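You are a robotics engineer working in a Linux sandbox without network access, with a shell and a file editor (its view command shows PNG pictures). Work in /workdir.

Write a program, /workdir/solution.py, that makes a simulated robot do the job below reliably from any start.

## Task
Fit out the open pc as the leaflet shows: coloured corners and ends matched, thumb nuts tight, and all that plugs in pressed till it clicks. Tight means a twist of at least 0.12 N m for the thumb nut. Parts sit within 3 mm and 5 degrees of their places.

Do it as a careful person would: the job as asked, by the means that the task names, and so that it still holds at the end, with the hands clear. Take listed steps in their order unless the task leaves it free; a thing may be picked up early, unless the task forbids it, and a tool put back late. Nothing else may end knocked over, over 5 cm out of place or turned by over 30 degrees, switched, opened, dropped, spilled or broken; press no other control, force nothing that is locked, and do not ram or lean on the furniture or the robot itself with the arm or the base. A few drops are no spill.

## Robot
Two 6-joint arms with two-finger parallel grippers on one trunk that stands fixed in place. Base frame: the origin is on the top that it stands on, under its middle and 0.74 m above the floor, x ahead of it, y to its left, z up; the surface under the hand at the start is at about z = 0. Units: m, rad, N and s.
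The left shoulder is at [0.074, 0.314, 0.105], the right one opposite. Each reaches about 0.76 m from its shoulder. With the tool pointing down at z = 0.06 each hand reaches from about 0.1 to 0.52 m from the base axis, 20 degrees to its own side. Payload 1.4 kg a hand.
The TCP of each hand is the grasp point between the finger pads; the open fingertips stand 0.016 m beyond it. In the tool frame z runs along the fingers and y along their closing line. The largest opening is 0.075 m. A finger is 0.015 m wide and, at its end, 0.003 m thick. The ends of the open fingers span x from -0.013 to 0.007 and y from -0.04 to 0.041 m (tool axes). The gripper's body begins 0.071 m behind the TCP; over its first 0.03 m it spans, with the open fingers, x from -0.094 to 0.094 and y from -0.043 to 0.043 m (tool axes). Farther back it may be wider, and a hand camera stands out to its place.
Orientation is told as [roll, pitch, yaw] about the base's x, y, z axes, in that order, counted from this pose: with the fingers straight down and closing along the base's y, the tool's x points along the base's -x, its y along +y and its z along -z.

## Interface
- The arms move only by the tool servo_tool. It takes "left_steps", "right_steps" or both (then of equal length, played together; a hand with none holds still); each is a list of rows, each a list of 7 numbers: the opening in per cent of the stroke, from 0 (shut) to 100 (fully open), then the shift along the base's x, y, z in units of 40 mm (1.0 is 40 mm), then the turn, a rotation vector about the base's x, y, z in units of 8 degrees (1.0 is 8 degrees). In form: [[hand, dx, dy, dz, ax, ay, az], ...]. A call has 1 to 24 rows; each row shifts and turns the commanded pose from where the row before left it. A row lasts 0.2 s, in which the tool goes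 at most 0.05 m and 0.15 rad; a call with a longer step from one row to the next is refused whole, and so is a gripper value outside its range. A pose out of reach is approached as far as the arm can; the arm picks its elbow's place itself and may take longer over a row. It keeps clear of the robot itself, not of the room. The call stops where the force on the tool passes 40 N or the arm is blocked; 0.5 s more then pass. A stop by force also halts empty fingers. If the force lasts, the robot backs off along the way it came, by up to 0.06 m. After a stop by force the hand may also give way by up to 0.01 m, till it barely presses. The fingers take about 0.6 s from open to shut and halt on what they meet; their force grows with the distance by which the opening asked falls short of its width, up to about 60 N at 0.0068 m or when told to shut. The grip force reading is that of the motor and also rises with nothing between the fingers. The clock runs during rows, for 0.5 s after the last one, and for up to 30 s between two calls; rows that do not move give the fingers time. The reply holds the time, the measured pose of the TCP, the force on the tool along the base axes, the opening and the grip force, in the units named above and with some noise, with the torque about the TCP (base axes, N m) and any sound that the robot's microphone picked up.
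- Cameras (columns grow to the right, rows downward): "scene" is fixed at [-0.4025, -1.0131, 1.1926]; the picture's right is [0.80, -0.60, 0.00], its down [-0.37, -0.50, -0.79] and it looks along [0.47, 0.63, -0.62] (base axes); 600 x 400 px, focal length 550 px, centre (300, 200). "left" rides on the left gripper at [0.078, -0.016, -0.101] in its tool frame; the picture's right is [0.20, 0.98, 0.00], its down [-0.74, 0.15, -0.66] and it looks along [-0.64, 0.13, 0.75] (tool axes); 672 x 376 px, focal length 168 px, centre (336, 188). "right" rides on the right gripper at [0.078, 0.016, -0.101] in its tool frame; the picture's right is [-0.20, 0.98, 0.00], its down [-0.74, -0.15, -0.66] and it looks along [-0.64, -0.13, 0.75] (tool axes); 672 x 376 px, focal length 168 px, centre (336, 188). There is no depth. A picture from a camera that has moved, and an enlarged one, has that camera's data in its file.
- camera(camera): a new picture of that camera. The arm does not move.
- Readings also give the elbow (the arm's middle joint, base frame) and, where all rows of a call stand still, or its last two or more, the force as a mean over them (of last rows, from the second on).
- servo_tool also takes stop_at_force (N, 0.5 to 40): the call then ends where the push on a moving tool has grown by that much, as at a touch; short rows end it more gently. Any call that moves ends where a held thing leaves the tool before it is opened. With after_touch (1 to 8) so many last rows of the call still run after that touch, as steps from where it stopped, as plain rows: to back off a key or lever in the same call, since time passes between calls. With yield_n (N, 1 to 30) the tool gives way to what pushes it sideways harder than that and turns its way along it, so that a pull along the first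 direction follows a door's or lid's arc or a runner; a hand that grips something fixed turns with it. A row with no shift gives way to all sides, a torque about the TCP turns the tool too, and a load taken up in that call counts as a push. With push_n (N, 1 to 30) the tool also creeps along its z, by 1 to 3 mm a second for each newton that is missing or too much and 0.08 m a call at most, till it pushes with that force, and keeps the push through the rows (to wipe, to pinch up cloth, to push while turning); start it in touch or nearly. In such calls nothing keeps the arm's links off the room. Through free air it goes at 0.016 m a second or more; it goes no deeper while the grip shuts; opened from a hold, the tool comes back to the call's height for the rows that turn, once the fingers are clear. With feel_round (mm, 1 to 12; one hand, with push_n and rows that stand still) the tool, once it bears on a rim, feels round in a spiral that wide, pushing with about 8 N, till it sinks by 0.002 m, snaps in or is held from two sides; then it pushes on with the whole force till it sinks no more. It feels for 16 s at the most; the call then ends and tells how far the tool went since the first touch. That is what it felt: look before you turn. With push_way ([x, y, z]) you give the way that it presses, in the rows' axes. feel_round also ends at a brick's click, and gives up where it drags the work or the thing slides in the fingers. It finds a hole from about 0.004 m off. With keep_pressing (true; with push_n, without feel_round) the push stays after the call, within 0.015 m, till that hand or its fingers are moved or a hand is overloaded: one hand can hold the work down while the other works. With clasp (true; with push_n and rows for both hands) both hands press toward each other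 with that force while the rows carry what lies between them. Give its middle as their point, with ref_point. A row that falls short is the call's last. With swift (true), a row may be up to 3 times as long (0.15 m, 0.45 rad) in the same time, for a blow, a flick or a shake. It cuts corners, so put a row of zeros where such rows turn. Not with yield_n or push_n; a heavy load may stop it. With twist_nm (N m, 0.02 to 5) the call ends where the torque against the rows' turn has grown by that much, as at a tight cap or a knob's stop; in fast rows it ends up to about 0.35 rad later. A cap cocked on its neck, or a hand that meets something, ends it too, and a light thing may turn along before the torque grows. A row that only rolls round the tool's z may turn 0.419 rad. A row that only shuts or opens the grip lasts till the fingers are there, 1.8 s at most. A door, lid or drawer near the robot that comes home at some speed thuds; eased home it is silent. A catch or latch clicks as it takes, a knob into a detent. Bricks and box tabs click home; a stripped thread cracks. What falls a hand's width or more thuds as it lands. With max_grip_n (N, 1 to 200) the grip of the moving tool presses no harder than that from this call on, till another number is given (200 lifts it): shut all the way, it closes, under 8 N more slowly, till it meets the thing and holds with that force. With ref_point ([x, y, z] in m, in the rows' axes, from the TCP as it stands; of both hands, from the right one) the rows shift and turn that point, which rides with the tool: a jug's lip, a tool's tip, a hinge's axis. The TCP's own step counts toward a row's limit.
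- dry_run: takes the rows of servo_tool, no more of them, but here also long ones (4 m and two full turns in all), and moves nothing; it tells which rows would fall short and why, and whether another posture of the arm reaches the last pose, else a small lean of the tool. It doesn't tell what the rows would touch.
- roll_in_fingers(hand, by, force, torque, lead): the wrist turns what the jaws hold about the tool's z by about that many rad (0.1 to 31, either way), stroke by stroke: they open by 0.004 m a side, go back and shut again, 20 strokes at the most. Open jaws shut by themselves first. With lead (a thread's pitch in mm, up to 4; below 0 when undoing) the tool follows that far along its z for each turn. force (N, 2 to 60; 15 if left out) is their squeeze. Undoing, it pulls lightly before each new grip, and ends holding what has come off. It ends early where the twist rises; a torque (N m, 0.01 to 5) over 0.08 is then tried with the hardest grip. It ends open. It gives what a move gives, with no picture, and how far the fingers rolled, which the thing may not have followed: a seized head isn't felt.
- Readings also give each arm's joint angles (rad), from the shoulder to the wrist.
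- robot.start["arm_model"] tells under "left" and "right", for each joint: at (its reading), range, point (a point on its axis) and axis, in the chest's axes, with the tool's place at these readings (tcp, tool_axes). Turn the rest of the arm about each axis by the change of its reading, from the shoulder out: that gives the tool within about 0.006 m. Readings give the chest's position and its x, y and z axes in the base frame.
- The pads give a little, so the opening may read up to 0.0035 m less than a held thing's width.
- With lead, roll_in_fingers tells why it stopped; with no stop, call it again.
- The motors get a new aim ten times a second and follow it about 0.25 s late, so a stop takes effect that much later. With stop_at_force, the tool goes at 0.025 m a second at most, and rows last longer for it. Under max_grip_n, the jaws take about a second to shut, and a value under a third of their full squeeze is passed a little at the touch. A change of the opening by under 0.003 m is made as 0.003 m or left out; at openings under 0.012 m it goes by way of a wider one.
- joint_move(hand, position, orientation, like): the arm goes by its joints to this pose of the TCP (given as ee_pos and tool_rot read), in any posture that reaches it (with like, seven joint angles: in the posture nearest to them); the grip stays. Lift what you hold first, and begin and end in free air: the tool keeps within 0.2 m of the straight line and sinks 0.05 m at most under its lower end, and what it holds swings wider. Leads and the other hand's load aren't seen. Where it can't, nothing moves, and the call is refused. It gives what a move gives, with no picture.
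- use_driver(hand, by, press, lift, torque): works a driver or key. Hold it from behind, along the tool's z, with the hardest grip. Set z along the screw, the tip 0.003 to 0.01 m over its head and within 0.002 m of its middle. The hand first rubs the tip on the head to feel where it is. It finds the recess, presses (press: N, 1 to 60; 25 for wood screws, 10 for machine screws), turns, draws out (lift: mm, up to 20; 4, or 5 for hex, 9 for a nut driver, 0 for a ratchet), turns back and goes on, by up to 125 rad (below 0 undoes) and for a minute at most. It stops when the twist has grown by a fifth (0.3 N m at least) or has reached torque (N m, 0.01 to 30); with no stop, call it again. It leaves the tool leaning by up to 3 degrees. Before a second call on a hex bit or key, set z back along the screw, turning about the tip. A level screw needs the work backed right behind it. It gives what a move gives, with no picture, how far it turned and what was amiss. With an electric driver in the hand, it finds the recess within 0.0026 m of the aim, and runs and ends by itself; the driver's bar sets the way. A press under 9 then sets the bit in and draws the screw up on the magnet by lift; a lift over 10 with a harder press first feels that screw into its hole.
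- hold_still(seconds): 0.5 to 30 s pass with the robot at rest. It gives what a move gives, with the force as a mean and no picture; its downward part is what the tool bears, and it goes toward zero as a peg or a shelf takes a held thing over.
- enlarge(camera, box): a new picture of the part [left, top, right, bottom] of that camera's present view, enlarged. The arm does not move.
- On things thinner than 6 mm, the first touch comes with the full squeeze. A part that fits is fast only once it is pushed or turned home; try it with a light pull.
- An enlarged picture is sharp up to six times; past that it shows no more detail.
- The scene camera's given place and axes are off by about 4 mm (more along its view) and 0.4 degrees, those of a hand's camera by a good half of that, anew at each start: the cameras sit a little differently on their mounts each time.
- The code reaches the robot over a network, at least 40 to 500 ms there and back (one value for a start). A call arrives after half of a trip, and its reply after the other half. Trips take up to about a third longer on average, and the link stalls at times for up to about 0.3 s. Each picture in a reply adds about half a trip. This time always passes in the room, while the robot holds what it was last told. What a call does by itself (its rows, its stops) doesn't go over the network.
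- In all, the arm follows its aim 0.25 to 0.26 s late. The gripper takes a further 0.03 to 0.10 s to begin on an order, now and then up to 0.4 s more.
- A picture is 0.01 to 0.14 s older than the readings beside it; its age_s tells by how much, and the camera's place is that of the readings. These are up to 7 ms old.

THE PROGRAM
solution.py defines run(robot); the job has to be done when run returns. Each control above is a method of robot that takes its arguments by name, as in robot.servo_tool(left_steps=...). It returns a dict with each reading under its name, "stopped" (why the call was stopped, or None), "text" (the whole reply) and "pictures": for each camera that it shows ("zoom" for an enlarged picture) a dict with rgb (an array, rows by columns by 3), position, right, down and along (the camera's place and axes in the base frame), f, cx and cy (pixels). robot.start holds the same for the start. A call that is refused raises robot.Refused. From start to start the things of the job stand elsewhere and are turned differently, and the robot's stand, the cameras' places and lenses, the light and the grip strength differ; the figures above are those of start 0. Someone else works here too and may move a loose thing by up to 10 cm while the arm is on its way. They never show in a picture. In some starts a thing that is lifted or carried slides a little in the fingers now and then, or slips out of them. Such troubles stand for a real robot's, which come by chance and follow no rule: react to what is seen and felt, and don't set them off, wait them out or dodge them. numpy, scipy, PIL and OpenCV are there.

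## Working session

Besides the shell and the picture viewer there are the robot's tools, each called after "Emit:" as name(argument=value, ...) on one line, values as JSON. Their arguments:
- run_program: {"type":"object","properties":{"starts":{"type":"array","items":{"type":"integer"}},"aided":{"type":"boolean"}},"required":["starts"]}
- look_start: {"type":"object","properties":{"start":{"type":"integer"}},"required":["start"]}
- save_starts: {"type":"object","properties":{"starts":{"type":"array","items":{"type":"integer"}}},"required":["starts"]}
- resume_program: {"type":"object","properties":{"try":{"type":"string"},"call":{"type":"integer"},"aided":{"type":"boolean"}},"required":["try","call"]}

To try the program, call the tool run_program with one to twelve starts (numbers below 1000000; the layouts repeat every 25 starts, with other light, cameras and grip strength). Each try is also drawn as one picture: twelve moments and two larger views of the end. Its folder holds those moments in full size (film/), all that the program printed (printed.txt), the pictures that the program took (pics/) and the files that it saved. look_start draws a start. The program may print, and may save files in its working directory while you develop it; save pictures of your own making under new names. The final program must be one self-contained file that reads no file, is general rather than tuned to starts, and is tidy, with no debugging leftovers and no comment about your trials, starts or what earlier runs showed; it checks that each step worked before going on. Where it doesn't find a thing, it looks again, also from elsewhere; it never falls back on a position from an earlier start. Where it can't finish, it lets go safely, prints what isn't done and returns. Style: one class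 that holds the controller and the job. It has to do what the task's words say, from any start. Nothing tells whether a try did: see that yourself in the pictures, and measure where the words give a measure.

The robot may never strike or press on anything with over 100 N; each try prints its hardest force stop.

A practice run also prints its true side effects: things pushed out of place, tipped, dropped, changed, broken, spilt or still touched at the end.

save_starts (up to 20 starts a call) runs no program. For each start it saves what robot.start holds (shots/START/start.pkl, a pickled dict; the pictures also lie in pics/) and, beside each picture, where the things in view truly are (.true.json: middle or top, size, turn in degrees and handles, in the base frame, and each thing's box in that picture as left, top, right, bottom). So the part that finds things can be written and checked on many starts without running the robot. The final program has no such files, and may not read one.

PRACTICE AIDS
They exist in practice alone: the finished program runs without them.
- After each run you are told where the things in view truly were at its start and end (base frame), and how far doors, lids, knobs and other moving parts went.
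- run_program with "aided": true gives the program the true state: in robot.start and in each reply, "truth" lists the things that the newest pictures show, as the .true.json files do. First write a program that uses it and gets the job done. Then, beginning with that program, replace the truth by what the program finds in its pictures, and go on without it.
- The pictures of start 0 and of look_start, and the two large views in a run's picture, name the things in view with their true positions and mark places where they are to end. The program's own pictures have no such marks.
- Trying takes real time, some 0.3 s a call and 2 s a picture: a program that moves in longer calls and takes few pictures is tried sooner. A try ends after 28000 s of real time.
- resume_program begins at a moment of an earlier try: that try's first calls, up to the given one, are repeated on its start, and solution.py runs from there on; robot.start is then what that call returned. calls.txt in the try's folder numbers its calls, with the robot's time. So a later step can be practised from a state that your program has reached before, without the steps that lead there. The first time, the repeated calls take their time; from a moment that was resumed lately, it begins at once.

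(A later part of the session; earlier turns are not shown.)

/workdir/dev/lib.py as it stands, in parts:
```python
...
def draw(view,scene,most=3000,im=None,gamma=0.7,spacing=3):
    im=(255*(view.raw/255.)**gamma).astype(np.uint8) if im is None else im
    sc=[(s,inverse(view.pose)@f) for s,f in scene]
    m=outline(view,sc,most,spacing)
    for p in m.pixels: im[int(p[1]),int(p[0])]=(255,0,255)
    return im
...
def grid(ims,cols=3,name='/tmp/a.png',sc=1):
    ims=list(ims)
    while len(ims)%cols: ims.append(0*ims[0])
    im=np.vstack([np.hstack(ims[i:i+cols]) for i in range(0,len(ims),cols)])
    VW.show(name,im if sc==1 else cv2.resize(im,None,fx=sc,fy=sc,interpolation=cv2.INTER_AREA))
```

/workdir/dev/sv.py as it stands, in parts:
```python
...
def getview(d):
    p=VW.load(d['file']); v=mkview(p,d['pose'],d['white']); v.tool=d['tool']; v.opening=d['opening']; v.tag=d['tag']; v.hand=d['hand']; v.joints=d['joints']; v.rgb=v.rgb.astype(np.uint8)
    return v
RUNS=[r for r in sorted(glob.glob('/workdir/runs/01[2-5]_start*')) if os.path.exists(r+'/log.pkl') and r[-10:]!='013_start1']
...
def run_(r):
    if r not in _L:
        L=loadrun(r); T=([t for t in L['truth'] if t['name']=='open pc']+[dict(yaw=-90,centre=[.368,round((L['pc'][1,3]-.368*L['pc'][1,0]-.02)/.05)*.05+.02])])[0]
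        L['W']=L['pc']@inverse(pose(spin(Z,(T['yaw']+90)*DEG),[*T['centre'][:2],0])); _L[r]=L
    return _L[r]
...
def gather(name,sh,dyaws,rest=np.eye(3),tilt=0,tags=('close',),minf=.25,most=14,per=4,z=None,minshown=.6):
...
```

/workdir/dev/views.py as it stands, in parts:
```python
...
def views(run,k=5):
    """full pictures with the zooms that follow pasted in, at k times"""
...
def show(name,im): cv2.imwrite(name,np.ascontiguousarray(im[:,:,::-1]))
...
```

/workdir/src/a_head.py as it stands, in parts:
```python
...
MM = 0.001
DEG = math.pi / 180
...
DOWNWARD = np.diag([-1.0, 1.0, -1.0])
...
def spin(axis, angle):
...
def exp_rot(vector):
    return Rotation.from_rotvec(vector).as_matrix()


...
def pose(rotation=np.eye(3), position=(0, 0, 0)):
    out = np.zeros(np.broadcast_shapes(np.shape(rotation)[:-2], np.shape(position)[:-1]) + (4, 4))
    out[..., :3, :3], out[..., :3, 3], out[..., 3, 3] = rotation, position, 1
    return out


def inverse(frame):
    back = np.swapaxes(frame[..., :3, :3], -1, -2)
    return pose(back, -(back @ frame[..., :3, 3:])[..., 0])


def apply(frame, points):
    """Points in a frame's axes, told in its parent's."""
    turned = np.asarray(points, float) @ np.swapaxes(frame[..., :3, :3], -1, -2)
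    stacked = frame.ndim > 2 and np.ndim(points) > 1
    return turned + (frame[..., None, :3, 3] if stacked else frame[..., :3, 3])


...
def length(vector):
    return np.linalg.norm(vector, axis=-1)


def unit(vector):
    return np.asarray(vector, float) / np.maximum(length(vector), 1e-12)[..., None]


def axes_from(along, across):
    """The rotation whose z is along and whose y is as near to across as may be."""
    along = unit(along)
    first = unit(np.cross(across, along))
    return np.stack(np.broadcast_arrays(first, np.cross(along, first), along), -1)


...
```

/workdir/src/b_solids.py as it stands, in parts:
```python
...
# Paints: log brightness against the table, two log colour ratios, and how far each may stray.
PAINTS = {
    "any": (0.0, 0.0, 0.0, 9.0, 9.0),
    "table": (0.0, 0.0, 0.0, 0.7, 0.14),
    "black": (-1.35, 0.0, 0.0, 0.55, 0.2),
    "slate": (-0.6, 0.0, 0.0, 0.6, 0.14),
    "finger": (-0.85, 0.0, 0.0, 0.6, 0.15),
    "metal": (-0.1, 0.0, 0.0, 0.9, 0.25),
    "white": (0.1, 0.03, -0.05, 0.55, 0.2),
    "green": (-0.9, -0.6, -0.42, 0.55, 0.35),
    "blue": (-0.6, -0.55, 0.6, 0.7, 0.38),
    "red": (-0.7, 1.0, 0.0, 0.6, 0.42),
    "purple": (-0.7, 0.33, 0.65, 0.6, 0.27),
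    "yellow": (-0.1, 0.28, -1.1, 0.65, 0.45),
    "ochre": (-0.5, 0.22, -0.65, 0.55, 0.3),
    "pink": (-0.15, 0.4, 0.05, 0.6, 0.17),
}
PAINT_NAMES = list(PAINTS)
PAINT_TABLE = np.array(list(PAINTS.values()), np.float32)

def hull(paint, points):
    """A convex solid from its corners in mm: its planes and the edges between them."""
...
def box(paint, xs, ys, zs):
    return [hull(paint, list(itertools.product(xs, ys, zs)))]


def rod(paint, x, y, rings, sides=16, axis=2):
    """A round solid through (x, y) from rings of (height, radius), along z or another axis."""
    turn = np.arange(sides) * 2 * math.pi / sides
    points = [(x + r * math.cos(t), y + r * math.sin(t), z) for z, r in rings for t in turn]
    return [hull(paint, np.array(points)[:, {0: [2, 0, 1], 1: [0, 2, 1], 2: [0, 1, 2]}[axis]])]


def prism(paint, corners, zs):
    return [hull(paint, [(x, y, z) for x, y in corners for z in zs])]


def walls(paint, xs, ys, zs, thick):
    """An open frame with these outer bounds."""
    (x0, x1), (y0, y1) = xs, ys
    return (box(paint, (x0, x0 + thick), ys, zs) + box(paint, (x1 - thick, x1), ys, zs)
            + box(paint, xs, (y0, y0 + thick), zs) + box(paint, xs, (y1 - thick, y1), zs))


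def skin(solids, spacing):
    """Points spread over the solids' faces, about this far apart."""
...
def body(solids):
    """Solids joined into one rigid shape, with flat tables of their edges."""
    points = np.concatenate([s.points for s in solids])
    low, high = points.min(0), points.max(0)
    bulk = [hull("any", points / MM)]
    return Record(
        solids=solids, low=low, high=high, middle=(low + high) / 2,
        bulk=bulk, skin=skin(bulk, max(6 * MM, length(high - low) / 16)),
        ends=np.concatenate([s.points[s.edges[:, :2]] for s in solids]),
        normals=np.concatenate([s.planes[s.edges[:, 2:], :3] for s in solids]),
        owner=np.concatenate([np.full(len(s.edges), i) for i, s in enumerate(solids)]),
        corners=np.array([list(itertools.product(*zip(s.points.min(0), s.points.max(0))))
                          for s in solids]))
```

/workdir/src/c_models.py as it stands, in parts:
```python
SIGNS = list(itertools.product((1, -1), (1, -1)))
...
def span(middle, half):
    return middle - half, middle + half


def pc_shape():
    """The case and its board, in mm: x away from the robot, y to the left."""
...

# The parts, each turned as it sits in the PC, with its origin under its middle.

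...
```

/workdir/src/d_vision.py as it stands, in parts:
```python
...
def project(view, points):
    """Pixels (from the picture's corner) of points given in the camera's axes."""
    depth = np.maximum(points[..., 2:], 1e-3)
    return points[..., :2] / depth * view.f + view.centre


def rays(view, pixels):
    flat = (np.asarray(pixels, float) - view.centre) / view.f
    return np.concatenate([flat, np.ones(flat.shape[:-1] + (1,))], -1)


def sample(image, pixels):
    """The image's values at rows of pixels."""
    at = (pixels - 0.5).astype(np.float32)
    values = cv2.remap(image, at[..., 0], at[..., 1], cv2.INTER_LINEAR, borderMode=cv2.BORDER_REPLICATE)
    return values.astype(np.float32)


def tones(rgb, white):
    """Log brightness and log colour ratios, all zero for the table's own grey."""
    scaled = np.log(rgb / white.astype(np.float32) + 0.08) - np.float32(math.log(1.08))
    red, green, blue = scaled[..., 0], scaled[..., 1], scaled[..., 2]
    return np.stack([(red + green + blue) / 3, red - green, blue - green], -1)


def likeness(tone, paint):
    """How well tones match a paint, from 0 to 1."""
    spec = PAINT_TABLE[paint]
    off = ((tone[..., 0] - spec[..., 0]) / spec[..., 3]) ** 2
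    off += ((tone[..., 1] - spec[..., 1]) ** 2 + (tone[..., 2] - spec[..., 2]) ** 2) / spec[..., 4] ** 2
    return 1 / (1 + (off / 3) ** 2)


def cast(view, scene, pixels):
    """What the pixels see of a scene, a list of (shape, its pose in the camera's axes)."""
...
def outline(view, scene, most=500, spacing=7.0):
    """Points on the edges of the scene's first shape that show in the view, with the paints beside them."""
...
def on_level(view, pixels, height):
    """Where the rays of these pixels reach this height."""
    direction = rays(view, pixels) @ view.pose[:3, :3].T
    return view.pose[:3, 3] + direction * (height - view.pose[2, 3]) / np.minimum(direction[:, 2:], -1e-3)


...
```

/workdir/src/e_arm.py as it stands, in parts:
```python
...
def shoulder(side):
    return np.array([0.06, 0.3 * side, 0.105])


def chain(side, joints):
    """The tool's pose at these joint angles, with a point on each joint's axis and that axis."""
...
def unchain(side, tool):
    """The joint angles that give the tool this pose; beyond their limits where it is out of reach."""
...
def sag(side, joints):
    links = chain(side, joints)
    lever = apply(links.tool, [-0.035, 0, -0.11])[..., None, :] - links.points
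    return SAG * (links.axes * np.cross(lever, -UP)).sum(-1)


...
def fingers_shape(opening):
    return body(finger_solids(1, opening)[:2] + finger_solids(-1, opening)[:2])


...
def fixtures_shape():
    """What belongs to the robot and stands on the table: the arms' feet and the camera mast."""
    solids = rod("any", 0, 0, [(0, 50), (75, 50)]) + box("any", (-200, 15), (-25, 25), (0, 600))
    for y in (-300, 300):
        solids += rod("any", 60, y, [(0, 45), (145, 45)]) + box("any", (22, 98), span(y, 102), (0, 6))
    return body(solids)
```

View /tmp/b.png

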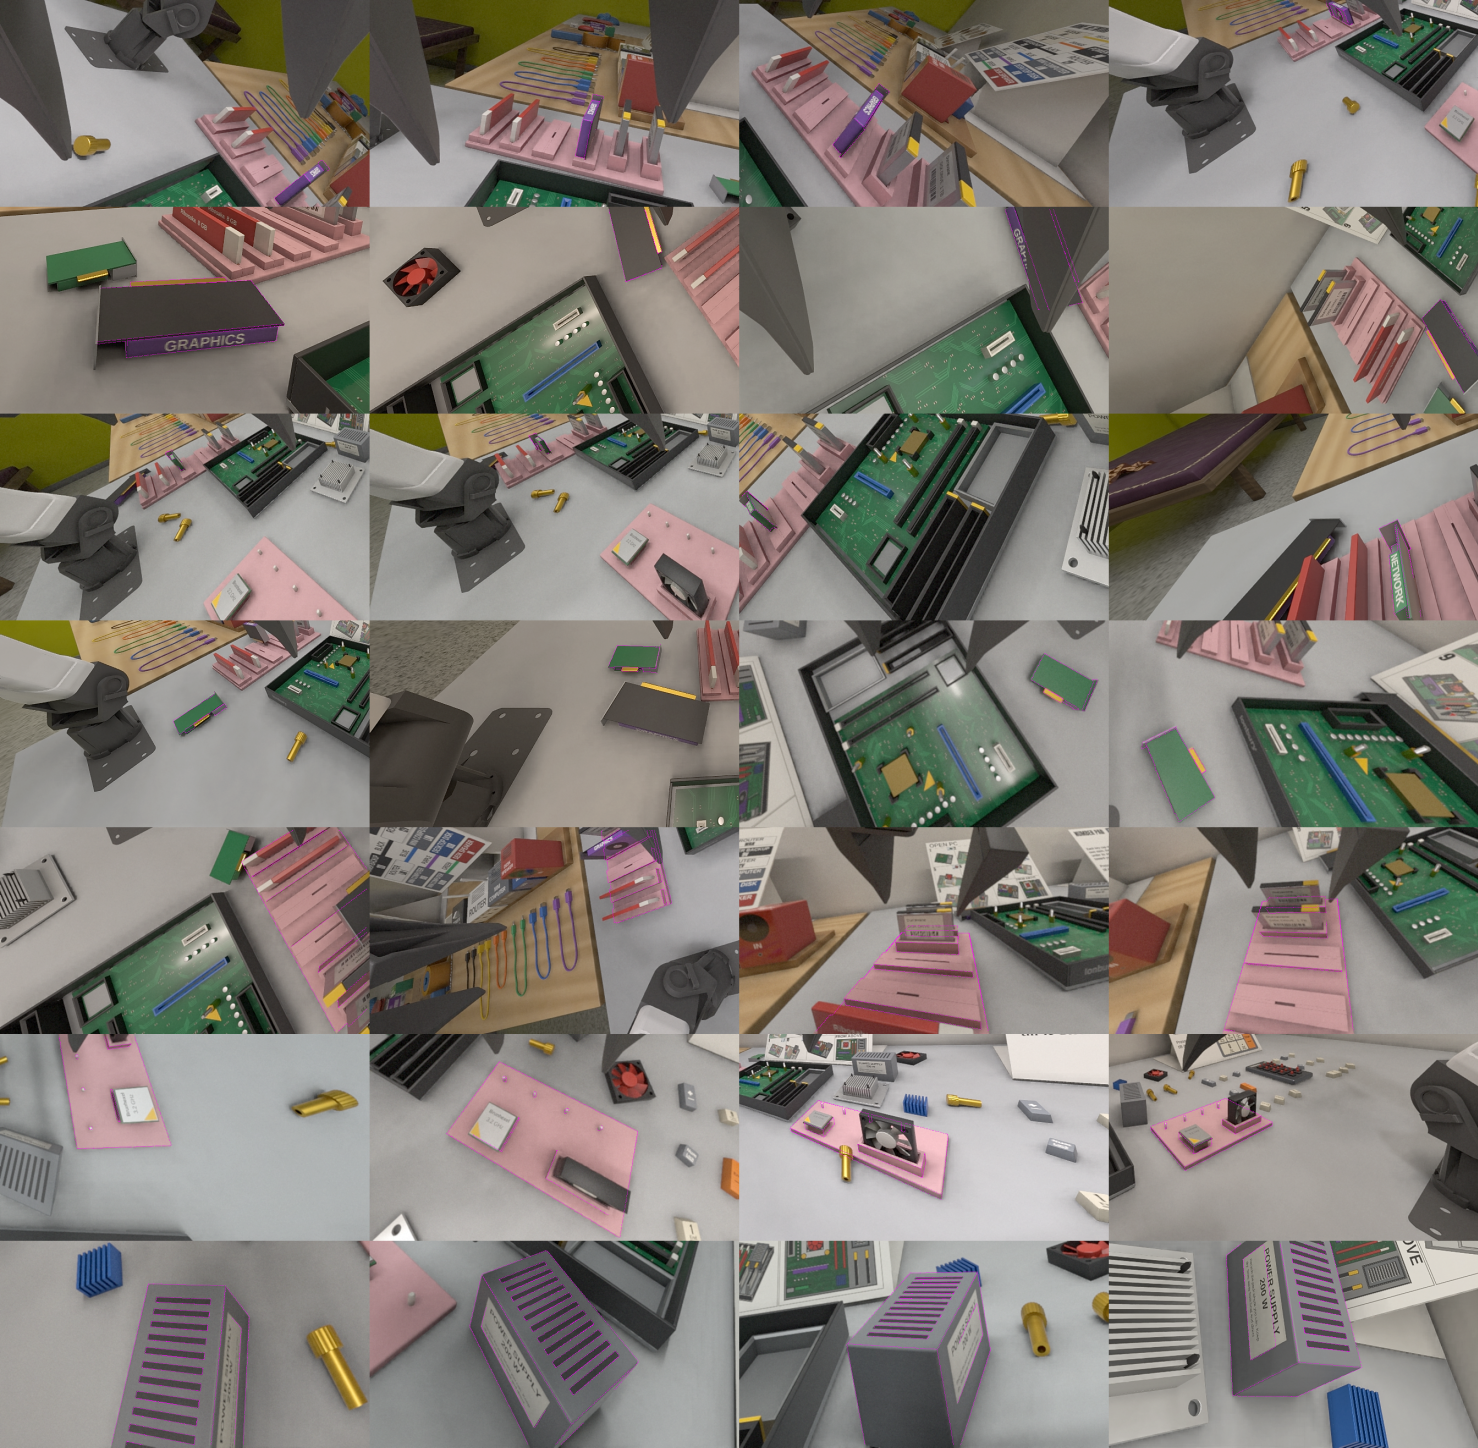

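```bash
cd /workdir && python3 - <<'EOF'
s=open('src/c_models.py').read()
s=s[:s.index("# The parts, each turned")]+'''def rack_shape():
    """The slotted foam holder."""
    solids = box("pink", (-135, 135), (-80, 80), (0, 8))
    for x in (-118, -74, -28, 28):
        solids += box("pink", span(x, 14.5), (-74.5, 74.5), (8, 17))
    for x in (71, 117):
        solids += walls("pink", span(x, 11.5), (-57, 57), (8, 28), 4)
    return body(solids)


def mat_shape():
    """The pegged foam holder."""
    solids = box("pink", (-100, 100), (-50, 50), (0, 8)) + box("pink", (-68, -42), (-34, -8), (8, 20))
    solids += walls("pink", (16.4, 84.2), (-39.4, -12.6), (8, 20), 4)
    for x in (-78, -34, 10, 54):
        solids += rod("white", x, 30.4, [(8, 2), (18.5, 2)], 8)
    return body(solids)


def leaflet_shape():
    """An A3 sheet on its stand, from the middle of its foot."""
    return body([hull("paper", [(x, y, z) for x, z in ((0, 0), (148.5, 257), (175, 0)) for y in (-210, 210)])])


# The parts, each turned as it sits in the PC, with its origin under the middle of what plugs in.

def processor_shape():
    return body(box("green", (-19, 19), (-19, 19), (0, 1.6)) + box("metal", (-17, 17), (-17, 17), (1.6, 4.8))
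                + prism("yellow", [(-16, 16), (-3, 16), (-16, 3)], (4.8, 4.9)))


def large_sink_shape():
    solids = box("metal", (-17, 17), (-17, 17), (0, 2.7)) + box("metal", (-45, 45), (-45, 45), (2.7, 5.7))
    for k in range(14):
        solids += box("metal", (-28, 28), span(-27 + 54 * k / 13, 1), (5.7, 27.6))
    for i, j in SIGNS:
        solids += rod("any", 37.5 * i, 37.5 * j, [(5.7, 3.6), (5.8, 3.6)])
        solids += rod("black", 22.5 * i, 22.5 * j, [(27.6, 2), (32, 2), (34.8, 0.7)], 12)
    return body(solids)


def nut_shape():
    return body(rod("yellow", 0, 0, [(0, 5.5), (26, 5.5)], 24) + rod("yellow", 0, 0, [(26, 8.6), (38, 8.6)], 24))


def cooler_fan_shape():
    solids = box("black", (-28, 28), (-28, 28), (0, 15))
    solids += rod("any", 0, 0, [(-0.05, 26), (15.05, 26)], 32) + rod("red", 0, 0, [(-0.1, 11), (15.1, 11)], 24)
    for i, j in SIGNS:
        solids += rod("any", 22.5 * i, 22.5 * j, [(-0.05, 2.5), (15.05, 2.5)], 12)
    return body(solids)


def case_fan_shape():
    return body(box("black", (-28, 28), (-7.5, 7.5), (0, 56)) + rod("any", 0, 28, [(-7.55, 26), (7.55, 26)], 32, Y)
                + rod("white", 0, 28, [(-7.6, 11), (7.6, 11)], 24, Y))


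def small_sink_shape():
    solids = box("blue", (-15, 15), (-15, 15), (0, 3))
    for k in range(7):
        solids += box("blue", (-15, 15), span(-13.8 + 4.6 * k, 1.2), (3, 20))
    return body(solids)


def memory_shape():
    return body(box("red", (-66, 44.5), (-3.3, 3.3), (6.5, 36)) + box("white", (44.5, 66), (-3.3, 3.3), (6.5, 36))
                + box("yellow", (-64, 64), (-0.8, 0.8), (0, 6.5)))


def graphics_shape():
    solids = box("black", (-0.8, 0.8), (-65.5, 66.3), (6.6, 60.5)) + box("yellow", (-0.8, 0.8), (-43, 43), (0, 6.6))
    solids += box("purple", (-13.3, -0.8), (-61.5, 47.6), (7.6, 60)) + box("metal", (-15, 3), (66.3, 67.5), (6.6, 65))
    solids += rod("black", -11, 33.3, [(-13.4, 22), (-13.3, 22)], 24, X)
    return body(solids + rod("metal", -11, 33.3, [(-13.5, 8), (-13.4, 8)], 16, X))


def network_shape():
    solids = box("green", (-0.8, 0.8), (-34.3, 40.2), (6.6, 52.5)) + box("yellow", (-0.8, 0.8), (-12.3, 12.3), (0, 6.6))
    solids += box("green", (-9.1, -0.8), (-27.5, 14.3), (9.7, 51.6)) + box("metal", (-15, 3), (40.2, 41.4), (6.6, 56.6))
    return body(solids + box("metal", (-12.7, -0.8), (18.6, 40.2), (7.1, 26.4)))


def drive_shape():
    return body(box("metal", (-50, 50), (-4.7, 4.7), (0, 71.7)) + box("black", (-50, 26.2), (-4.7, 4.7), (71.7, 74.7))
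                + box("yellow", (26.2, 50), (-4.7, 4.7), (71.7, 74.7)))


def supply_shape():
    solids = box("slate", (-42.5, 42.5), (-25, 25), (0, 55)) + box("white", (-34, 34), (-25.1, 25.1), (18, 40))
    for k in range(-5, 6):
        solids += box("black", span(6.7 * k, 1.5), (-17, 17), (55, 55.1))
    return body(solids)
'''
open('src/c_models.py','w').write(s)
s=open('src/b_solids.py').read()
s=s.replace('''    "pink":''','''    "paper": (0.1, 0.03, -0.05, 0.55, 0.2),
    "pink":''')
open('src/b_solids.py','w').write(s)
EOF
cat > dev/paint.py <<'EOF'
exec(open('/workdir/dev/sv.py').read())
import collections
acc=collections.defaultdict(list)
def take(v,sh,P,others,name):
    g=np.stack(np.meshgrid(np.arange(4,668,3.),np.arange(4,372,3.)),-1); sc=[(s,inverse(v.pose)@f) for s,f in [(sh,P)]+others]
    h=cast(v,sc,g.reshape(-1,2)); lab=np.where(h.thing==0,h.paint+1,0).reshape(g.shape[:2]).astype(np.uint8)
    pure=(cv2.erode(lab,np.ones((3,3)))==cv2.dilate(lab,np.ones((3,3))))&(lab>1); t=tones(sample(v.rgb,g),v.white)
    for k in np.unique(lab[pure]):
        x=t[pure&(lab==k)]; acc[PAINT_NAMES[k-1],name].append(x[np.random.choice(len(x),200)])
K=[('processor',processor_shape(),90,0),('large heat sink',large_sink_shape(),90,0),('red cooler fan',cooler_fan_shape(),0,0),('white case fan',case_fan_shape(),0,90),('small heat sink',small_sink_shape(),90,0),('memory module',memory_shape(),0,0),('disk drive',drive_shape(),0,0),('power supply',supply_shape(),90,0),('pegged foam holder',mat_shape(),0,0)]
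for name,sh,dy,tilt in K:
    for i in gather(name,sh,(dy,dy+180),tilt=tilt,minf=.3): take(i.views[0],sh,i.pose,i.others,name)
for name,sh,z in (('graphics card',graphics_shape(),.008),('network card',network_shape(),.006)):
    for i in gather(name,sh,(90,))+gather(name,sh,(90,),spin(Y,-90*DEG),90,('close','survey'),z=z,minshown=.9,minf=.4): take(i.views[0],sh,i.pose,i.others,name)
for i in gather('thumb nut',nut_shape(),(0,180),spin(Y,83*DEG),83): take(i.views[0],nut_shape(),i.pose,i.others,'nut')
pc=pc_shape()
for r in RUNS:
    L=run_(r)
    for d in [d for d in L['views'] if d['tag']=='calib'][::3]:
        v=getview(d); fg=[(fingers_shape(v.opening),v.tool)]; take(v,pc,L['pc'],fg,'pc'); take(v,*fg[0],[],'finger')
    tb=[]
    for d in [d for d in L['views'] if d['tag'] in('survey','near')]:
        v=getview(d); P=apply(L['pc'],np.array([(x,y,0) for x in np.arange(-.25,-.13,.01) for y in np.arange(-.2,.2,.01)])); P=P[np.abs(np.abs(P[:,1])-.3)>.12]
        px=project(v,apply(inverse(v.pose),P)); px=px[((px>0)&(px<v.size)).all(1)]
        if len(px)>30: t=tones(sample(v.rgb,px[None]),v.white)[0]; acc['table',r[-4:]].append(t); tb.append(np.median(t[:,0]))
    print(r[-4:],np.array(tb))
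for k in sorted(acc):
    x=np.concatenate(acc[k]); p=np.percentile(x,[5,50,95],axis=0).T; print('%-7s %-20s'%k,*p)
EOF
python3 dev/paint.py | cut -c1-130
```

```text
processor 13 [0.61, 0.59, 0.55, 0.54, 0.52, 0.51, 0.5, 0.48, 0.47, 0.43, 0.43, 0.41, 0.31]
large heat sink 13 [0.89, 0.73, 0.73, 0.72, 0.71, 0.7, 0.69, 0.68, 0.68, 0.67, 0.67, 0.46, 0.46]
red cooler fan 7 [0.9, 0.86, 0.85, 0.81, 0.81, 0.8, 0.74]
white case fan 13 [0.84, 0.81, 0.66, 0.62, 0.61, 0.59, 0.58, 0.57, 0.56, 0.56, 0.55, 0.54, 0.52]
small heat sink 6 [0.68, 0.56, 0.51, 0.51, 0.5, 0.49]
memory module 15 [0.84, 0.84, 0.8, 0.79, 0.72, 0.7, 0.69, 0.55, 0.54, 0.51, 0.49, 0.47, 0.47, 0.47]
disk drive 15 [0.78, 0.75, 0.75, 0.72, 0.71, 0.71, 0.71, 0.67, 0.63, 0.63, 0.61, 0.59, 0.58, 0.57]
power supply 9 [0.87, 0.82, 0.82, 0.81, 0.8, 0.79, 0.77, 0.77, 0.74]
pegged foam holder 7 [0.5, 0.5, 0.45, 0.43, 0.4, 0.36, 0.31]
graphics card 2 [0.51, 0.47]
graphics card 5 [0.74, 0.69, 0.67, 0.67, 0.62]
network card 2 [0.42, 0.36]
network card 10 [0.83, 0.81, 0.77, 0.77, 0.69, 0.63, 0.63, 0.61, 0.58, 0.57]
thumb nut 11 [0.74, 0.73, 0.72, 0.69, 0.67, 0.66, 0.64, 0.58, 0.57, 0.55, 0.55]
rt14 [-0.14 -0.29 -0.14 -0.15]
art0 [ 0.27  0.16  0.34  0.23 -0.03  0.06  0.01 -0.03  0.1  -0.21]
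rt12 [ 0.08 -0.19 -0.06  0.    0.02 -0.    0.01  0.02 -0.08]
rt18 [-0.32  0.06  0.04  0.02 -0.03  0.06 -0.19 -0.31]
art3 [ 0.06 -0.09 -0.31  0.05 -0.02 -0.   -0.02  0.    0.08 -0.08]
art8 [ 0.36  0.35  0.32  0.11  0.19  0.34  0.27  0.24  0.05 -0.05  0.1 ]
black   disk drive           [-1.42 -1.1  -0.81] [-0.02  0.02  0.06] [-0.04 -0.    0.09]
black   graphics card        [-2.04 -1.18 -0.85] [-0.    0.02  0.27] [-0.04 -0.    0.15]
black   large heat sink      [-1.95 -1.63  0.08] [-0.    0.03  0.08] [-0.08 -0.03  0.01]
black   pc                   [-2.32 -1.84 -0.9 ] [-0.24 -0.01  0.06] [-0.19 -0.04  0.04]
black   power supply         [-1.43 -1.11 -0.94] [-0.    0.02  0.05] [-0.03 -0.01  0.01]
black   red cooler fan       [-1.86 -1.39 -0.69] [-0.01  0.03  0.08] [-0.07 -0.02  0.02]
black   white case fan       [-1.67 -1.27 -0.61] [0.   0.04 0.31] [-0.05 -0.01  0.03]
blue    pc                   [-1.68 -0.97 -0.44] [-0.76 -0.53 -0.22] [0.3  0.55 0.69]
blue    small heat sink      [-1.95 -1.02 -0.37] [-0.7  -0.57 -0.27] [0.51 0.61 0.95]
finger  finger               [-1.57 -1.2  -0.69] [-0.03  0.02  0.07] [-0.1  -0.04  0.03]
green   network card         [-1.57 -0.8  -0.42] [-0.8  -0.64 -0.05] [-0.47 -0.41 -0.14]
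green   pc                   [-1.49 -0.94 -0.12] [-1.11 -0.58 -0.03] [-0.48 -0.35 -0.01]
green   processor            [-1.37 -1.05 -0.53] [-0.57 -0.35 -0.01] [-0.39 -0.3  -0.12]
metal   disk drive           [-1.06 -0.58 -0.03] [0.02 0.13 0.35] [-0.09  0.02  0.12]
metal   graphics card        [-1.27 -0.84 -0.47] [-0.    0.1   0.29] [-0.01  0.02  0.11]
metal   large heat sink      [-1.11 -0.13  0.42] [-0.    0.01  0.03] [-0.05 -0.02  0.02]
metal   network card         [-1.1  -0.67 -0.19] [-0.06 -0.01  0.24] [-1.06  0.01  0.07]
metal   pc                   [-1.29 -0.49  0.11] [-0.24 -0.    0.02] [-0.21 -0.    0.07]
metal   processor            [-0.51 -0.14  0.15] [0.   0.02 0.04] [-0.04 -0.02 -0.  ]
ochre   pc                   [-1.68 -0.71 -0.39] [-0.4   0.19  0.2 ] [-1.43 -0.61 -0.54]
pink    pegged foam holder   [-1.37 -0.25  0.07] [0.02 0.31 0.34] [-0.08  0.03  0.04]
purple  graphics card        [-1.55 -0.91 -0.32] [0.04 0.37 0.52] [0.04 0.53 0.71]
red     memory module        [-1.44 -0.88 -0.17] [0.43 0.86 1.08] [-0.14 -0.02  0.06]
red     red cooler fan       [-0.85 -0.75 -0.2 ] [0.71 1.01 1.07] [-0.17 -0.13 -0.06]
slate   power supply         [-1.18 -0.75 -0.28] [-0.02 -0.01  0.03] [-0.06  0.02  0.04]
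table   art0                 [-0.4   0.06  0.33] [-0.01 -0.    0.01] [-0.01 -0.    0.01]
table   art3                 [-1.11 -0.    0.09] [-0.01 -0.    0.31] [-0.11 -0.    0.01]
table   art8                 [-0.1   0.27  0.38] [-0.04 -0.03  0.  ] [-0.    0.08  0.09]
table   rt12                 [-0.4   0.01  0.13] [-0.01  0.    0.01] [-0.01  0.01  0.02]
table   rt14                 [-0.69 -0.15 -0.04] [-0.4   0.    0.02] [-0.28 -0.    0.01]
table   rt18                 [-0.81 -0.01  0.09] [-0.01  0.01  0.33] [-0.01  0.01  0.04]
white   memory module        [-0.68 -0.2   0.6 ] [-0.    0.09  0.21] [-0.12 -0.05  0.04]
white   pc                   [-1.15 -0.18  0.32] [-0.06  0.02  0.04] [-0.14 -0.06  0.02]
white   pegged foam holder   [-0.48 -0.11 -0.  ] [0.04 0.09 0.17] [-0.06 -0.05 -0.03]
white   power supply         [-0.83 -0.37 -0.13] [0.01 0.03 0.05] [-0.09 -0.06 -0.04]
white   white case fan       [-0.45 -0.19 -0.01] [0.02 0.06 0.16] [-0.09 -0.06 -0.04]
yellow  disk drive           [-0.82 -0.33  0.01] [0.2  0.24 0.28] [-1.55 -1.27 -0.73]
yellow  graphics card        [-0.08 -0.01  0.02] [0.22 0.22 0.23] [-1.13 -1.12 -1.11]
yellow  memory module        [-0.56 -0.13  0.01] [0.28 0.31 0.32] [0.02 0.12 0.13]
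yellow  network card         [-0.8  -0.62  0.03] [0.21 0.24 0.28] [-1.37 -1.15 -1.03]
yellow  nut                  [-0.98 -0.64  0.18] [0.09 0.26 0.31] [-1.25 -1.09 -0.66]
yellow  pc                   [-0.55 -0.43 -0.07] [0.21 0.27 0.29] [-1.66 -1.4  -0.72]
yellow  processor            [-0.62 -0.39 -0.08] [0.24 0.26 0.29] [-1.83 -1.38 -0.85]
```

```bash
cd /workdir && python3 - <<'EOF'
import re
s=open('src/b_solids.py').read()
a=s.index('PAINTS = {'); b=s.index('PAINT_NAMES')
s=s[:a]+'''PAINTS = {
    "any": (0.0, 0.0, 0.0, 9.0, 9.0),
    "table": (-0.05, 0.0, 0.0, 0.42, 0.07),
    "black": (-1.45, 0.02, -0.01, 0.55, 0.18),
    "slate": (-0.75, 0.0, 0.02, 0.42, 0.1),
    "finger": (-1.15, 0.02, -0.03, 0.5, 0.13),
    "metal": (-0.3, 0.04, 0.0, 0.75, 0.19),
    "white": (-0.15, 0.05, -0.05, 0.5, 0.15),
    "paper": (0.0, 0.03, -0.06, 0.5, 0.12),
    "green": (-0.9, -0.58, -0.36, 0.55, 0.3),
    "blue": (-1.0, -0.55, 0.6, 0.7, 0.3),
    "red": (-0.8, 0.9, -0.07, 0.6, 0.28),
    "purple": (-0.9, 0.37, 0.55, 0.6, 0.22),
    "yellow": (-0.4, 0.24, -1.2, 0.6, 0.38),
    "ochre": (-0.7, 0.19, -0.65, 0.5, 0.27),
    "pink": (-0.35, 0.32, 0.03, 0.55, 0.13),
}
'''+s[b:]
s=s.replace("bulk=bulk, skin","templates={}, bulk=bulk, skin")
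open('src/b_solids.py','w').write(s)
EOF
cat > src/d_vision2.py <<'EOF'


# ---------------------------------------------------------------- finding shapes

PROBES = 40
DIRECTIONS = np.array([(math.sqrt(1 - z * z) * math.cos(2.4 * k), math.sqrt(1 - z * z) * math.sin(2.4 * k), z)
                       for k, z in enumerate(np.linspace(-0.99, 0.99, 80))])


def pixel_grid(size, step):
    return np.stack(np.meshgrid(*[np.arange(step / 2, n, step) for n in size]), -1)


def template(shape, direction):
    """What a shape shows from one side: points on its faces, just outside it, and on and along its edges."""
    if direction not in shape.templates:
        extent = length(shape.high - shape.low)
        distance = max(0.3, 1.5 * extent)
        camera = pose(axes_from(-DIRECTIONS[direction], [1, 2, 3]), shape.middle + distance * DIRECTIONS[direction])
        view = Record(f=260 * distance / extent, centre=np.full(2, 150.0), size=np.full(2, 300))
        scene = [(shape, inverse(camera))]
        pixels = pixel_grid(view.size, 5).reshape(-1, 2)
        hit = cast(view, scene, pixels)
        painted = np.nonzero(hit.paint)[0]
        painted = painted[np.argsort(hit.paint[painted], kind="stable")]
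        weights = np.cumsum(np.bincount(hit.paint)[hit.paint[painted]] ** -0.55)
        faces = painted[np.searchsorted(weights, (np.arange(PROBES) + 0.5) / PROBES * weights[-1])]
        marks = outline(view, scene, 400, 3.0)
        pick = lambda among: among[np.linspace(0, len(among) - 1, PROBES).astype(int)]
        beyond = cast(view, scene, np.concatenate([marks.pixels + k * marks.across for k in (-3, 3)])).thing < 0
        rim = pick(np.nonzero(beyond)[0])
        rim, outward = rim % len(marks.edge), np.where(rim < len(marks.edge), -1, 1)[:, None]
        edges = np.r_[rim[::2], pick(np.arange(len(marks.edge)))[::2]]
        along = unit(np.diff(shape.ends[marks.edge[edges]], axis=1)[:, 0])
        shape.templates[direction] = (
            np.r_[apply(camera, rays(view, pixels[faces]) * hit.depth[faces, None]),
                  marks.local[rim] + (3 * MM + 0.02 * extent) * outward * marks.across[rim] @ camera[:3, :2].T,
                  marks.local[edges], marks.local[edges] + MM * along].astype(np.float32),
            np.r_[hit.paint[faces], marks.paints[rim].max(1)])
    return shape.templates[direction]


def sketch(view, step=2):
    """A coarse version of a view: its tones, the run of its edges, and the depth of what is known in it."""
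    tone = tones(cv2.GaussianBlur(view.rgb, (0, 0), 0.4 * step).astype(np.float32), view.white)
    dx, dy = (cv2.Sobel(tone, -1, *order, scale=step / 16) for order in ((1, 0), (0, 1)))
    xx, yy, xy = (dx * dx).sum(2), (dy * dy).sum(2), (dx * dy).sum(2)
    field = np.dstack([yy - xx, -2 * xy, xx + yy]) / (xx + yy + 0.04 ** 2)[..., None]
    size = view.size // step
    tone, field = (cv2.resize(image, tuple(size), interpolation=cv2.INTER_AREA) for image in (tone, field))
    spread = cv2.GaussianBlur(field, (0, 0), 1.6)
    layers = np.dstack([tone, spread[..., :2] / (spread[..., 2:] + 0.12), np.full(size[::-1], 9, np.float32)])
    plain = (likeness(tone, PAINT_NAMES.index("table")) > 0.5) & (field[..., 2] < 0.25)
    return Record(pose=view.pose, f=view.f / step, centre=view.centre / step, size=size, layers=layers, plain=plain)


def cover(view, scene):
    """Enters known things into a sketch's depth."""
    pixels = pixel_grid(view.size, 2)
    hit = cast(view, [(shape, inverse(view.pose) @ frame) for shape, frame in scene], pixels.reshape(-1, 2))
    depth = np.minimum(hit.depth, 9).reshape(pixels.shape[:2]).astype(np.float32)
    depth = cv2.resize(depth, tuple(view.size), interpolation=cv2.INTER_NEAREST)
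    view.layers[..., 5] = np.minimum(view.layers[..., 5], depth)


def read_layers(view, local):
    """A sketch's layers behind points in the camera's axes, their pixels, and whether they show."""
    pixels = local[..., :2] / np.maximum(local[..., 2:], np.float32(1e-3)) * np.float32(view.f) + np.float32(view.centre)
    column, row = (np.clip(pixels[..., k], 0, view.size[k] - 1).astype(np.int32) for k in (0, 1))
    values = view.layers.reshape(-1, 6).take(row * view.size[0] + column, 0)
    inside = (np.abs(pixels[..., 0] - column) < 1) & (np.abs(pixels[..., 1] - row) < 1)
    return values, pixels, inside & (local[..., 2] < values[..., 5] + 0.008) & (local[..., 2] > 0.02)


def resemblance(views, shape, frames, most=4):
    """How well the shape at each of these poses matches the best placed sketches, from 0 to 1."""
    middles = apply(frames, shape.middle)
    corners = apply(frames, shape.middle + 0.3 * (shape.high - shape.low) * [[1, 1, 1], [1, -1, 1], [-1, 1, 1], [-1, -1, 1]])
    worth = np.zeros((len(views), len(frames)))
    for k, view in enumerate(views):
        local = apply(inverse(view.pose), corners)
        steep = unit(view.pose[:3, 3] - middles)[:, Z]
        worth[k] = read_layers(view, local)[2].mean(1) * np.minimum(view.f / np.abs(local[:, 0, Z]) / 600, 1) * (0.4 + steep)
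    worth *= worth >= np.sort(worth, 0)[-min(most, len(views))]
    total, weight = np.zeros(len(frames)), np.full(len(frames), 0.15)
    for view, own in zip(views, worth):
        chosen = np.nonzero(own > 0.1)[0]
        if len(chosen) == 0:
            continue
        seen = (inverse(view.pose) @ frames[chosen]).astype(np.float32)
        sides, index = np.unique(((inverse(seen)[:, :3, 3] - shape.middle) @ DIRECTIONS.T).argmax(1), return_inverse=True)
        points, paints = (np.array(column)[index] for column in zip(*[template(shape, side) for side in sides]))
        values, pixels, shows = read_layers(view, apply(seen, points))
        face, rim, edge, ahead = (slice(k * PROBES, (k + 1) * PROBES) for k in range(4))
        like = likeness(values[:, :2 * PROBES], paints)
        dx, dy = np.moveaxis(pixels[:, ahead] - pixels[:, edge], -1, 0)
        run = (values[:, edge, 3] * (dx * dx - dy * dy) + values[:, edge, 4] * 2 * dx * dy) / (dx * dx + dy * dy + 1e-9)
        spill = like[:, rim] * (1 - likeness(np.zeros(3), paints[:, rim]))
        colour, spill, run = ((value * shows[:, part]).sum(1) / (shows[:, part].sum(1) + 2)
                              for value, part in ((like[:, face], face), (spill, rim), (run, edge)))
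        share = own[chosen] * shows.mean(1)
        total[chosen] += share * colour ** 1.5 * (1 - 0.7 * spill) * (0.2 + np.maximum(run, -0.1))
        weight[chosen] += share
    return total / weight


def hints(views, paint, allowed, random, count):
    """Rays through pixels of this paint that nothing known explains and that end at allowed places."""
    eyes, ways = [], []
    for view in views:
        rows, columns = np.nonzero(~view.plain & (view.layers[..., 5] > 1) & (likeness(view.layers, paint) > 0.6))
        pixels = np.c_[columns, rows][random.permutation(len(rows))[:3000]] + 0.5
        pixels = pixels[allowed(on_level(view, pixels, 0.02))]
        ways.append(rays(view, pixels) @ view.pose[:3, :3].T)
        eyes.append(np.tile(view.pose[:3, 3], (len(pixels), 1)))
    eyes, ways = np.concatenate(eyes), np.concatenate(ways)
    chosen = random.integers(len(eyes), size=count) if len(eyes) else []
    return eyes[chosen], ways[chosen]


def thin_out(frames, scores, shape, count, apart):
    """Indices of the best poses, no two of which put the shape in nearly the same place."""
    ends = apply(frames, [shape.low, shape.high]).reshape(len(frames), -1)
    order = np.argsort(-scores)
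    return order[np.sort(np.unique(np.round(ends[order] / apart), axis=0, return_index=True)[1])][:count]


def search(views, kind, rests, allowed, random, tries=6000):
    """Poses at which the sketches may show this kind of thing, with their scores, the best first."""
    shape, frames = kind.shape, []
    for paint in kind.marks:
        eyes, ways = hints(views, PAINT_NAMES.index(paint), allowed, random, tries // len(kind.marks))
        own = skin([s for s in shape.solids if PAINT_NAMES[s.paint] == paint], 4 * MM)
        turn = spin(Z, random.uniform(0, 2 * math.pi, len(eyes))) @ rests[random.integers(len(rests), size=len(eyes))]
        turn = exp_rot(random.normal(size=(len(eyes), 3)) * kind.leans * 0.12) @ turn if len(eyes) else turn
        floor = (shape.bulk[0].points @ turn[:, Z].T).min(0) - random.choice(kind.heights, len(eyes)) * MM
        marks = np.einsum("nij,nj->ni", turn, random.choice(own, len(eyes)))
        ends = eyes + ways * ((marks[:, Z] - floor - eyes[:, Z]) / np.minimum(ways[:, Z], -1e-3))[:, None]
        frames.append(pose(turn, ends - marks))
    frames = np.concatenate(frames)
    frames = frames[allowed(apply(frames, shape.middle))]
    if len(frames) == 0:
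        return frames, np.zeros(0)
    scores = resemblance(views, shape, frames, 3)
    size = length(shape.high - shape.low)
    for keep, brood, sway in ((150, 8, 1), (80, 12, 0.8), (50, 16, 0.6), (30, 20, 0.45), (20, 24, 0.3), (16, 24, 0.2)):
        best = thin_out(frames, scores, shape, keep, 0.008 + 0.06 * size)
        parents = np.repeat(frames[best], brood, 0)
        steps = random.normal(size=(len(parents), 6)) * sway * (random.random((len(parents), 6)) < 0.6)
        turn = exp_rot(steps[:, :3] * [0.15 * kind.leans, 0.15 * kind.leans, 0.2]) @ parents[:, :3, :3]
        middles = apply(parents, shape.middle) + steps[:, 3:] * (0.003 + 0.04 * size) * [1, 1, 0.5]
        young = pose(turn, middles - turn @ shape.middle)
        young[:, Z, 3] -= apply(young, shape.bulk[0].points)[..., Z].min(1) - np.clip(
            apply(young, shape.bulk[0].points)[..., Z].min(1), -2 * MM, (max(kind.heights) + 2) * MM)
        frames = np.r_[frames[best], young[allowed(middles)]]
        scores = resemblance(views, shape, frames)
    best = thin_out(frames, scores, shape, 30, 0.008)
    return frames[best], scores[best]
EOF
cat > dev/det.py <<'EOF'
exec(open('/workdir/dev/sv.py').read())
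import time
I=np.eye(3)[None]
def K(shape,marks,heights=(0,),leans=0,rests=I,count=1): return Record(shape=shape,marks=marks,heights=heights,leans=leans,rests=np.array(rests),count=count)
FL=[np.eye(3),spin(Y,-90*DEG),spin(Y,-90*DEG)]
KINDS={'leaflet':K(leaflet_shape(),['paper'],count=2),'slotted foam holder':K(rack_shape(),['pink']),'pegged foam holder':K(mat_shape(),['pink']),
'memory module':K(memory_shape(),['red'],(11,),count=2),'disk drive':K(drive_shape(),['yellow'],(8,),count=2),
'red cooler fan':K(cooler_fan_shape(),['red'],(0,8)),'small heat sink':K(small_sink_shape(),['blue'],(0,8)),'white case fan':K(case_fan_shape(),['black'],(8,)),
'processor':K(processor_shape(),['yellow'],(20,)),'large heat sink':K(large_sink_shape(),['metal'],(0,)),'power supply':K(supply_shape(),['slate','black']),
'graphics card':K(graphics_shape(),['black','purple','yellow'],(0,10),1,FL),'network card':K(network_shape(),['green'],(0,10),1,FL),
'thumb nut':K(nut_shape(),['yellow'],(0,0,8),1,[spin(Y,83*DEG)],4)}
def prep(r):
    L=run_(r); vs=[getview(d) for d in L['views'] if d['tag'] in('survey','near','far')]
    if 'start14' in r: vs+=[getview(d) for d in L['views'] if d['tag'] in('first',)]
    sk=[sketch(v) for v in vs]; pc=pc_shape(); fx=fixtures_shape()
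    for v,s in zip(vs,sk): cover(s,[(pc,L['pc']),(fingers_shape(v.opening),v.tool)])
    return L,vs,sk
if __name__=='__main__':
  for r in [r for r in RUNS if r.split('start')[1] in sys.argv[1].split(',')]:
    t0=time.time(); L,vs,sk=prep(r); rnd=np.random.default_rng(0); print('==',r[-8:],len(vs),round(time.time()-t0,1)); known=[]
    def allowed(p):
        l=apply(inverse(L['pc']),p); return (p[:,0]>0)&(p[:,0]<.75)&(np.abs(l[:,1])<.5)&~((np.abs(l[:,0])<.11)&(np.abs(l[:,1])<.14))
    for n,k in KINDS.items():
        if len(sys.argv)>2 and not any(a in n for a in sys.argv[2:]): continue
        t0=time.time(); F,S=search(sk,k,k.rests,allowed if n!='leaflet' else lambda p:(p[:,0]>.4)&(p[:,0]<.85)&(p[:,1]<L['pc'][1,3]+.25)&(p[:,1]>L['pc'][1,3]-.9),rnd); M=apply(F,k.shape.middle); T=np.array([apply(L['W'],t['centre']) for t in L['truth'] if t['name']==n]+[[9,9,9]]); out=[]; got=[]
        for f,s,m in zip(F,S,M):
            if all(length(m-g)>.025+.15*(n=='leaflet') for g in got) and len(got)<k.count+1:
                got.append(m); e=length(T-m).min()
                out.append('%.2f(%s)'%(s,'%.0f'%(e*1e3) if e<.03 else '%.2f,%.2f,%.0f'%(f[0,3],f[1,3],math.atan2(f[1,0],f[0,0])/DEG)))
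                if len(got)<=k.count and s>.15: known.append((k.shape,f)); [cover(v,[(k.shape,f)]) for v in sk] if 'holder' not in n else 0
        print('%-20s %.1fs'%(n,time.time()-t0),*out)
    ims=[]
    for v in vs[:16]:
        im=None
        for i in range(len(known)): im=draw(v,[known[i]]+known[:i]+known[i+1:],1500,im)
        ims.append(cv2.dilate(im,np.ones((1,1)))[::-1,::-1])
    grid(ims,4,'/tmp/b.png',.6)
EOF
python3 dev/det.py 0,8
```

```text
== 3_start0 24 0.9
leaflet              0.6s 0.40(0.74,0.15,-82) 0.36(0.54,-0.02,-90)
slotted foam holder  0.9s 0.29(2)
pegged foam holder   0.7s 0.33(6)
memory module        0.7s 0.36(3) 0.33(3) 0.33(0.25,0.46,86)
disk drive           0.6s 0.44(4) 0.43(4)
red cooler fan       0.7s 0.17(6)
small heat sink      0.8s 0.32(4)
white case fan       0.6s 0.37(5)
processor            0.6s 0.31(3)
large heat sink      1.2s 0.35(0.69,0.50,-85)
power supply         0.8s 0.24(0.08,-0.32,92) 0.24(0.01,-0.01,-174)
graphics card        0.8s 0.30(0.02,-0.30,-39)
network card         0.8s 0.43(4)
thumb nut            0.6s 0.42(2) 0.38(2)
== 3_start8 24 0.9
leaflet              0.4s 0.46(0.61,-0.11,8)
slotted foam holder  0.6s 0.26(0.38,0.26,-2)
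pegged foam holder   0.6s 0.36(0.28,-0.31,-91)
memory module        0.5s 0.36(12)
disk drive           0.5s 0.36(4) 0.35(3)
red cooler fan       0.5s 0.47(5)
small heat sink      0.6s 0.45(5)
white case fan       0.5s 0.42(5)
processor            0.5s 0.35(4)
large heat sink      0.6s 0.56(5)
power supply         0.5s 0.42(5)
graphics card        0.6s 0.27(7) 0.25(0.73,-0.51,9)
network card         0.5s 0.34(6)
thumb nut            0.6s 0.36(5) 0.33(6)
```

```bash
cd /workdir && python3 - <<'EOF'
s=open('src/d_vision2.py').read()
a=s.index('def thin_out'); b=s.index('def search')
s=s[:a]+'''def thin_out(frames, scores, shape, count, apart):
    """Indices of the best poses, no two of which put the shape in nearly the same place."""
    left, kept = np.argsort(-scores)[:1500], []
    ends = apply(frames, [shape.low, shape.high])
    while len(left) and len(kept) < count:
        kept.append(left[0])
        left = left[length(ends[left] - ends[left[0]]).max(1) > apart]
    return kept


'''+s[b:]
s=s.replace("0.008 + 0.06 * size)","0.008 + 0.2 * size * sway)").replace("random.uniform(0, 2 * math.pi, len(eyes))","random.uniform(-kind.swing, kind.swing, len(eyes))")
open('src/d_vision2.py','w').write(s)
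s=open('src/e_arm.py').read()
s+='''

@functools.lru_cache(4)
def bone_shape(extent):
    return body(rod("any", 0, 0, [(-20, 38), (extent / MM + 20, 38)], 6))


def arm_scene(links):
    """The arm's links as shapes with poses."""
    return [(bone_shape(round(length(end - start), 3)), pose(axes_from(end - start, [1, 2, 3]), start))
            for start, end in zip(links.points[1:4], links.points[2:5])]
'''
open('src/e_arm.py','w').write(s)
s=open('dev/det.py').read()
s=s.replace("count=1): return Record(","count=1,swing=math.pi): return Record(swing=swing,").replace("['paper'],count=2)","['paper'],count=2,swing=.3)")
s=s.replace('''    if 'start14' in r: vs+=[getview(d) for d in L['views'] if d['tag'] in('first',)]
''','''    vs+=[getview(d) for d in L['views'] if d['tag'] in('first',)]
    def links(k,q):
        side=1-2*k; q=q+L['arms'][k][0]; c=chain(side,q+sag(side,q)); return Record(points=apply(L['stand'],c.points))
    def parked(k):
        side=1-2*k; turn=spin(Z,side*.7); return unchain(side,pose(turn@spin(Y,-.45)@DOWNWARD,shoulder(side)*[1,1,0]+turn@[.18,0,.24]))
''').replace("(fingers_shape(v.opening),v.tool)])","(fingers_shape(v.opening),v.tool),(fx,np.eye(4))]+[x for k in (0,1) for x in arm_scene(links(k,v.joints if HANDS[k]==v.hand else parked(k)))[:1 if HANDS[k]==v.hand else 3]])")
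a=s.index("        t0=time.time(); F,S"); b=s.index("    ims=[]")
s=s[:a]+'''        t0=time.time(); out=[]; T=np.array([apply(L['W'],t['centre']) for t in L['truth'] if t['name']==n]+[[9,9,9]]); got=[]
        ok=allowed if n!='leaflet' else lambda p:(p[:,0]>.4)&(p[:,0]<.85)&(p[:,1]<L['pc'][1,3]+.25)&(p[:,1]>L['pc'][1,3]-.9)
        for rep in range(k.count+1):
            F,S=search(sk,k,k.rests,lambda p:ok(p)&(length(p[:,None]-np.array(got+[[9,9,9]])).min(1)>(.3 if n=='leaflet' else .02)),rnd)
            if not len(F): break
            f,s=F[0],S[0]; m=apply(f,k.shape.middle); got.append(m); e=length(T-m).min()
            out.append('%.2f(%s)'%(s,'%.0f'%(e*1e3) if e<.03 else '%.3f,%.3f,%.0f'%(f[0,3],f[1,3],math.atan2(f[1,0],f[0,0])/DEG)))
            if rep<k.count and s>.12: known.append((k.shape,f)); [cover(v,[(k.shape,f)]) for v in sk] if 'holder' not in n else 0
        print('%-20s %.1fs'%(n,time.time()-t0),*out)
'''+s[b:]
open('dev/det.py','w').write(s)
EOF
python3 dev/det.py 14,12,3,18,8,0 leaflet | grep -v == ; python3 dev/det.py 0
```

```text
leaflet              1.3s 0.40(0.553,-0.155,5) 0.30(0.539,0.399,3) 0.26(0.551,-0.454,-2)
leaflet              1.0s 0.38(0.556,0.125,-4) 0.30(0.526,-0.309,0) 0.19(0.318,-0.063,-13)
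leaflet              1.0s 0.28(0.547,0.213,4) 0.29(0.527,-0.382,2) 0.17(0.339,-0.148,16)
leaflet              1.1s 0.38(0.525,-0.377,3) 0.34(0.537,0.282,3) 0.24(0.319,-0.090,16)
leaflet              1.0s 0.35(0.521,-0.479,-2) 0.24(0.535,0.145,-3) 0.20(0.320,-0.113,1)
leaflet              1.0s 0.40(0.570,-0.058,-16) 0.25(0.498,-0.385,1) 0.17(0.465,0.208,1)
== 3_start0 36 1.3
leaflet              1.0s 0.38(0.556,0.125,-4) 0.30(0.526,-0.309,0) 0.19(0.318,-0.063,-13)
slotted foam holder  1.5s 0.29(2) 0.23(0.201,0.431,3)
pegged foam holder   1.2s 0.34(5) 0.24(25)
memory module        1.5s 0.42(27) 0.43(5) 0.36(0.248,0.479,85)
disk drive           1.5s 0.47(4) 0.46(4) 0.28(0.231,0.118,-86)
red cooler fan       1.1s 0.09(0.205,0.482,-178) 0.07(0.208,0.458,108)
small heat sink      1.0s 0.34(3) 0.14(21)
white case fan       1.2s 0.44(4) 0.23(0.392,0.273,-172)
processor            1.1s 0.33(3) 0.19(0.210,-0.127,177)
large heat sink      1.8s 0.56(5) 0.43(0.547,-0.123,177)
power supply         1.4s 0.35(5) 0.22(0.023,-0.008,-103)
graphics card        1.5s 0.36(0.717,0.366,8) 0.33(0.681,0.426,11)
network card         1.3s 0.42(8) 0.39(0.616,0.324,93)
thumb nut            2.5s 0.41(2) 0.38(3) 0.30(1) 0.31(3) 0.19(21)
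```

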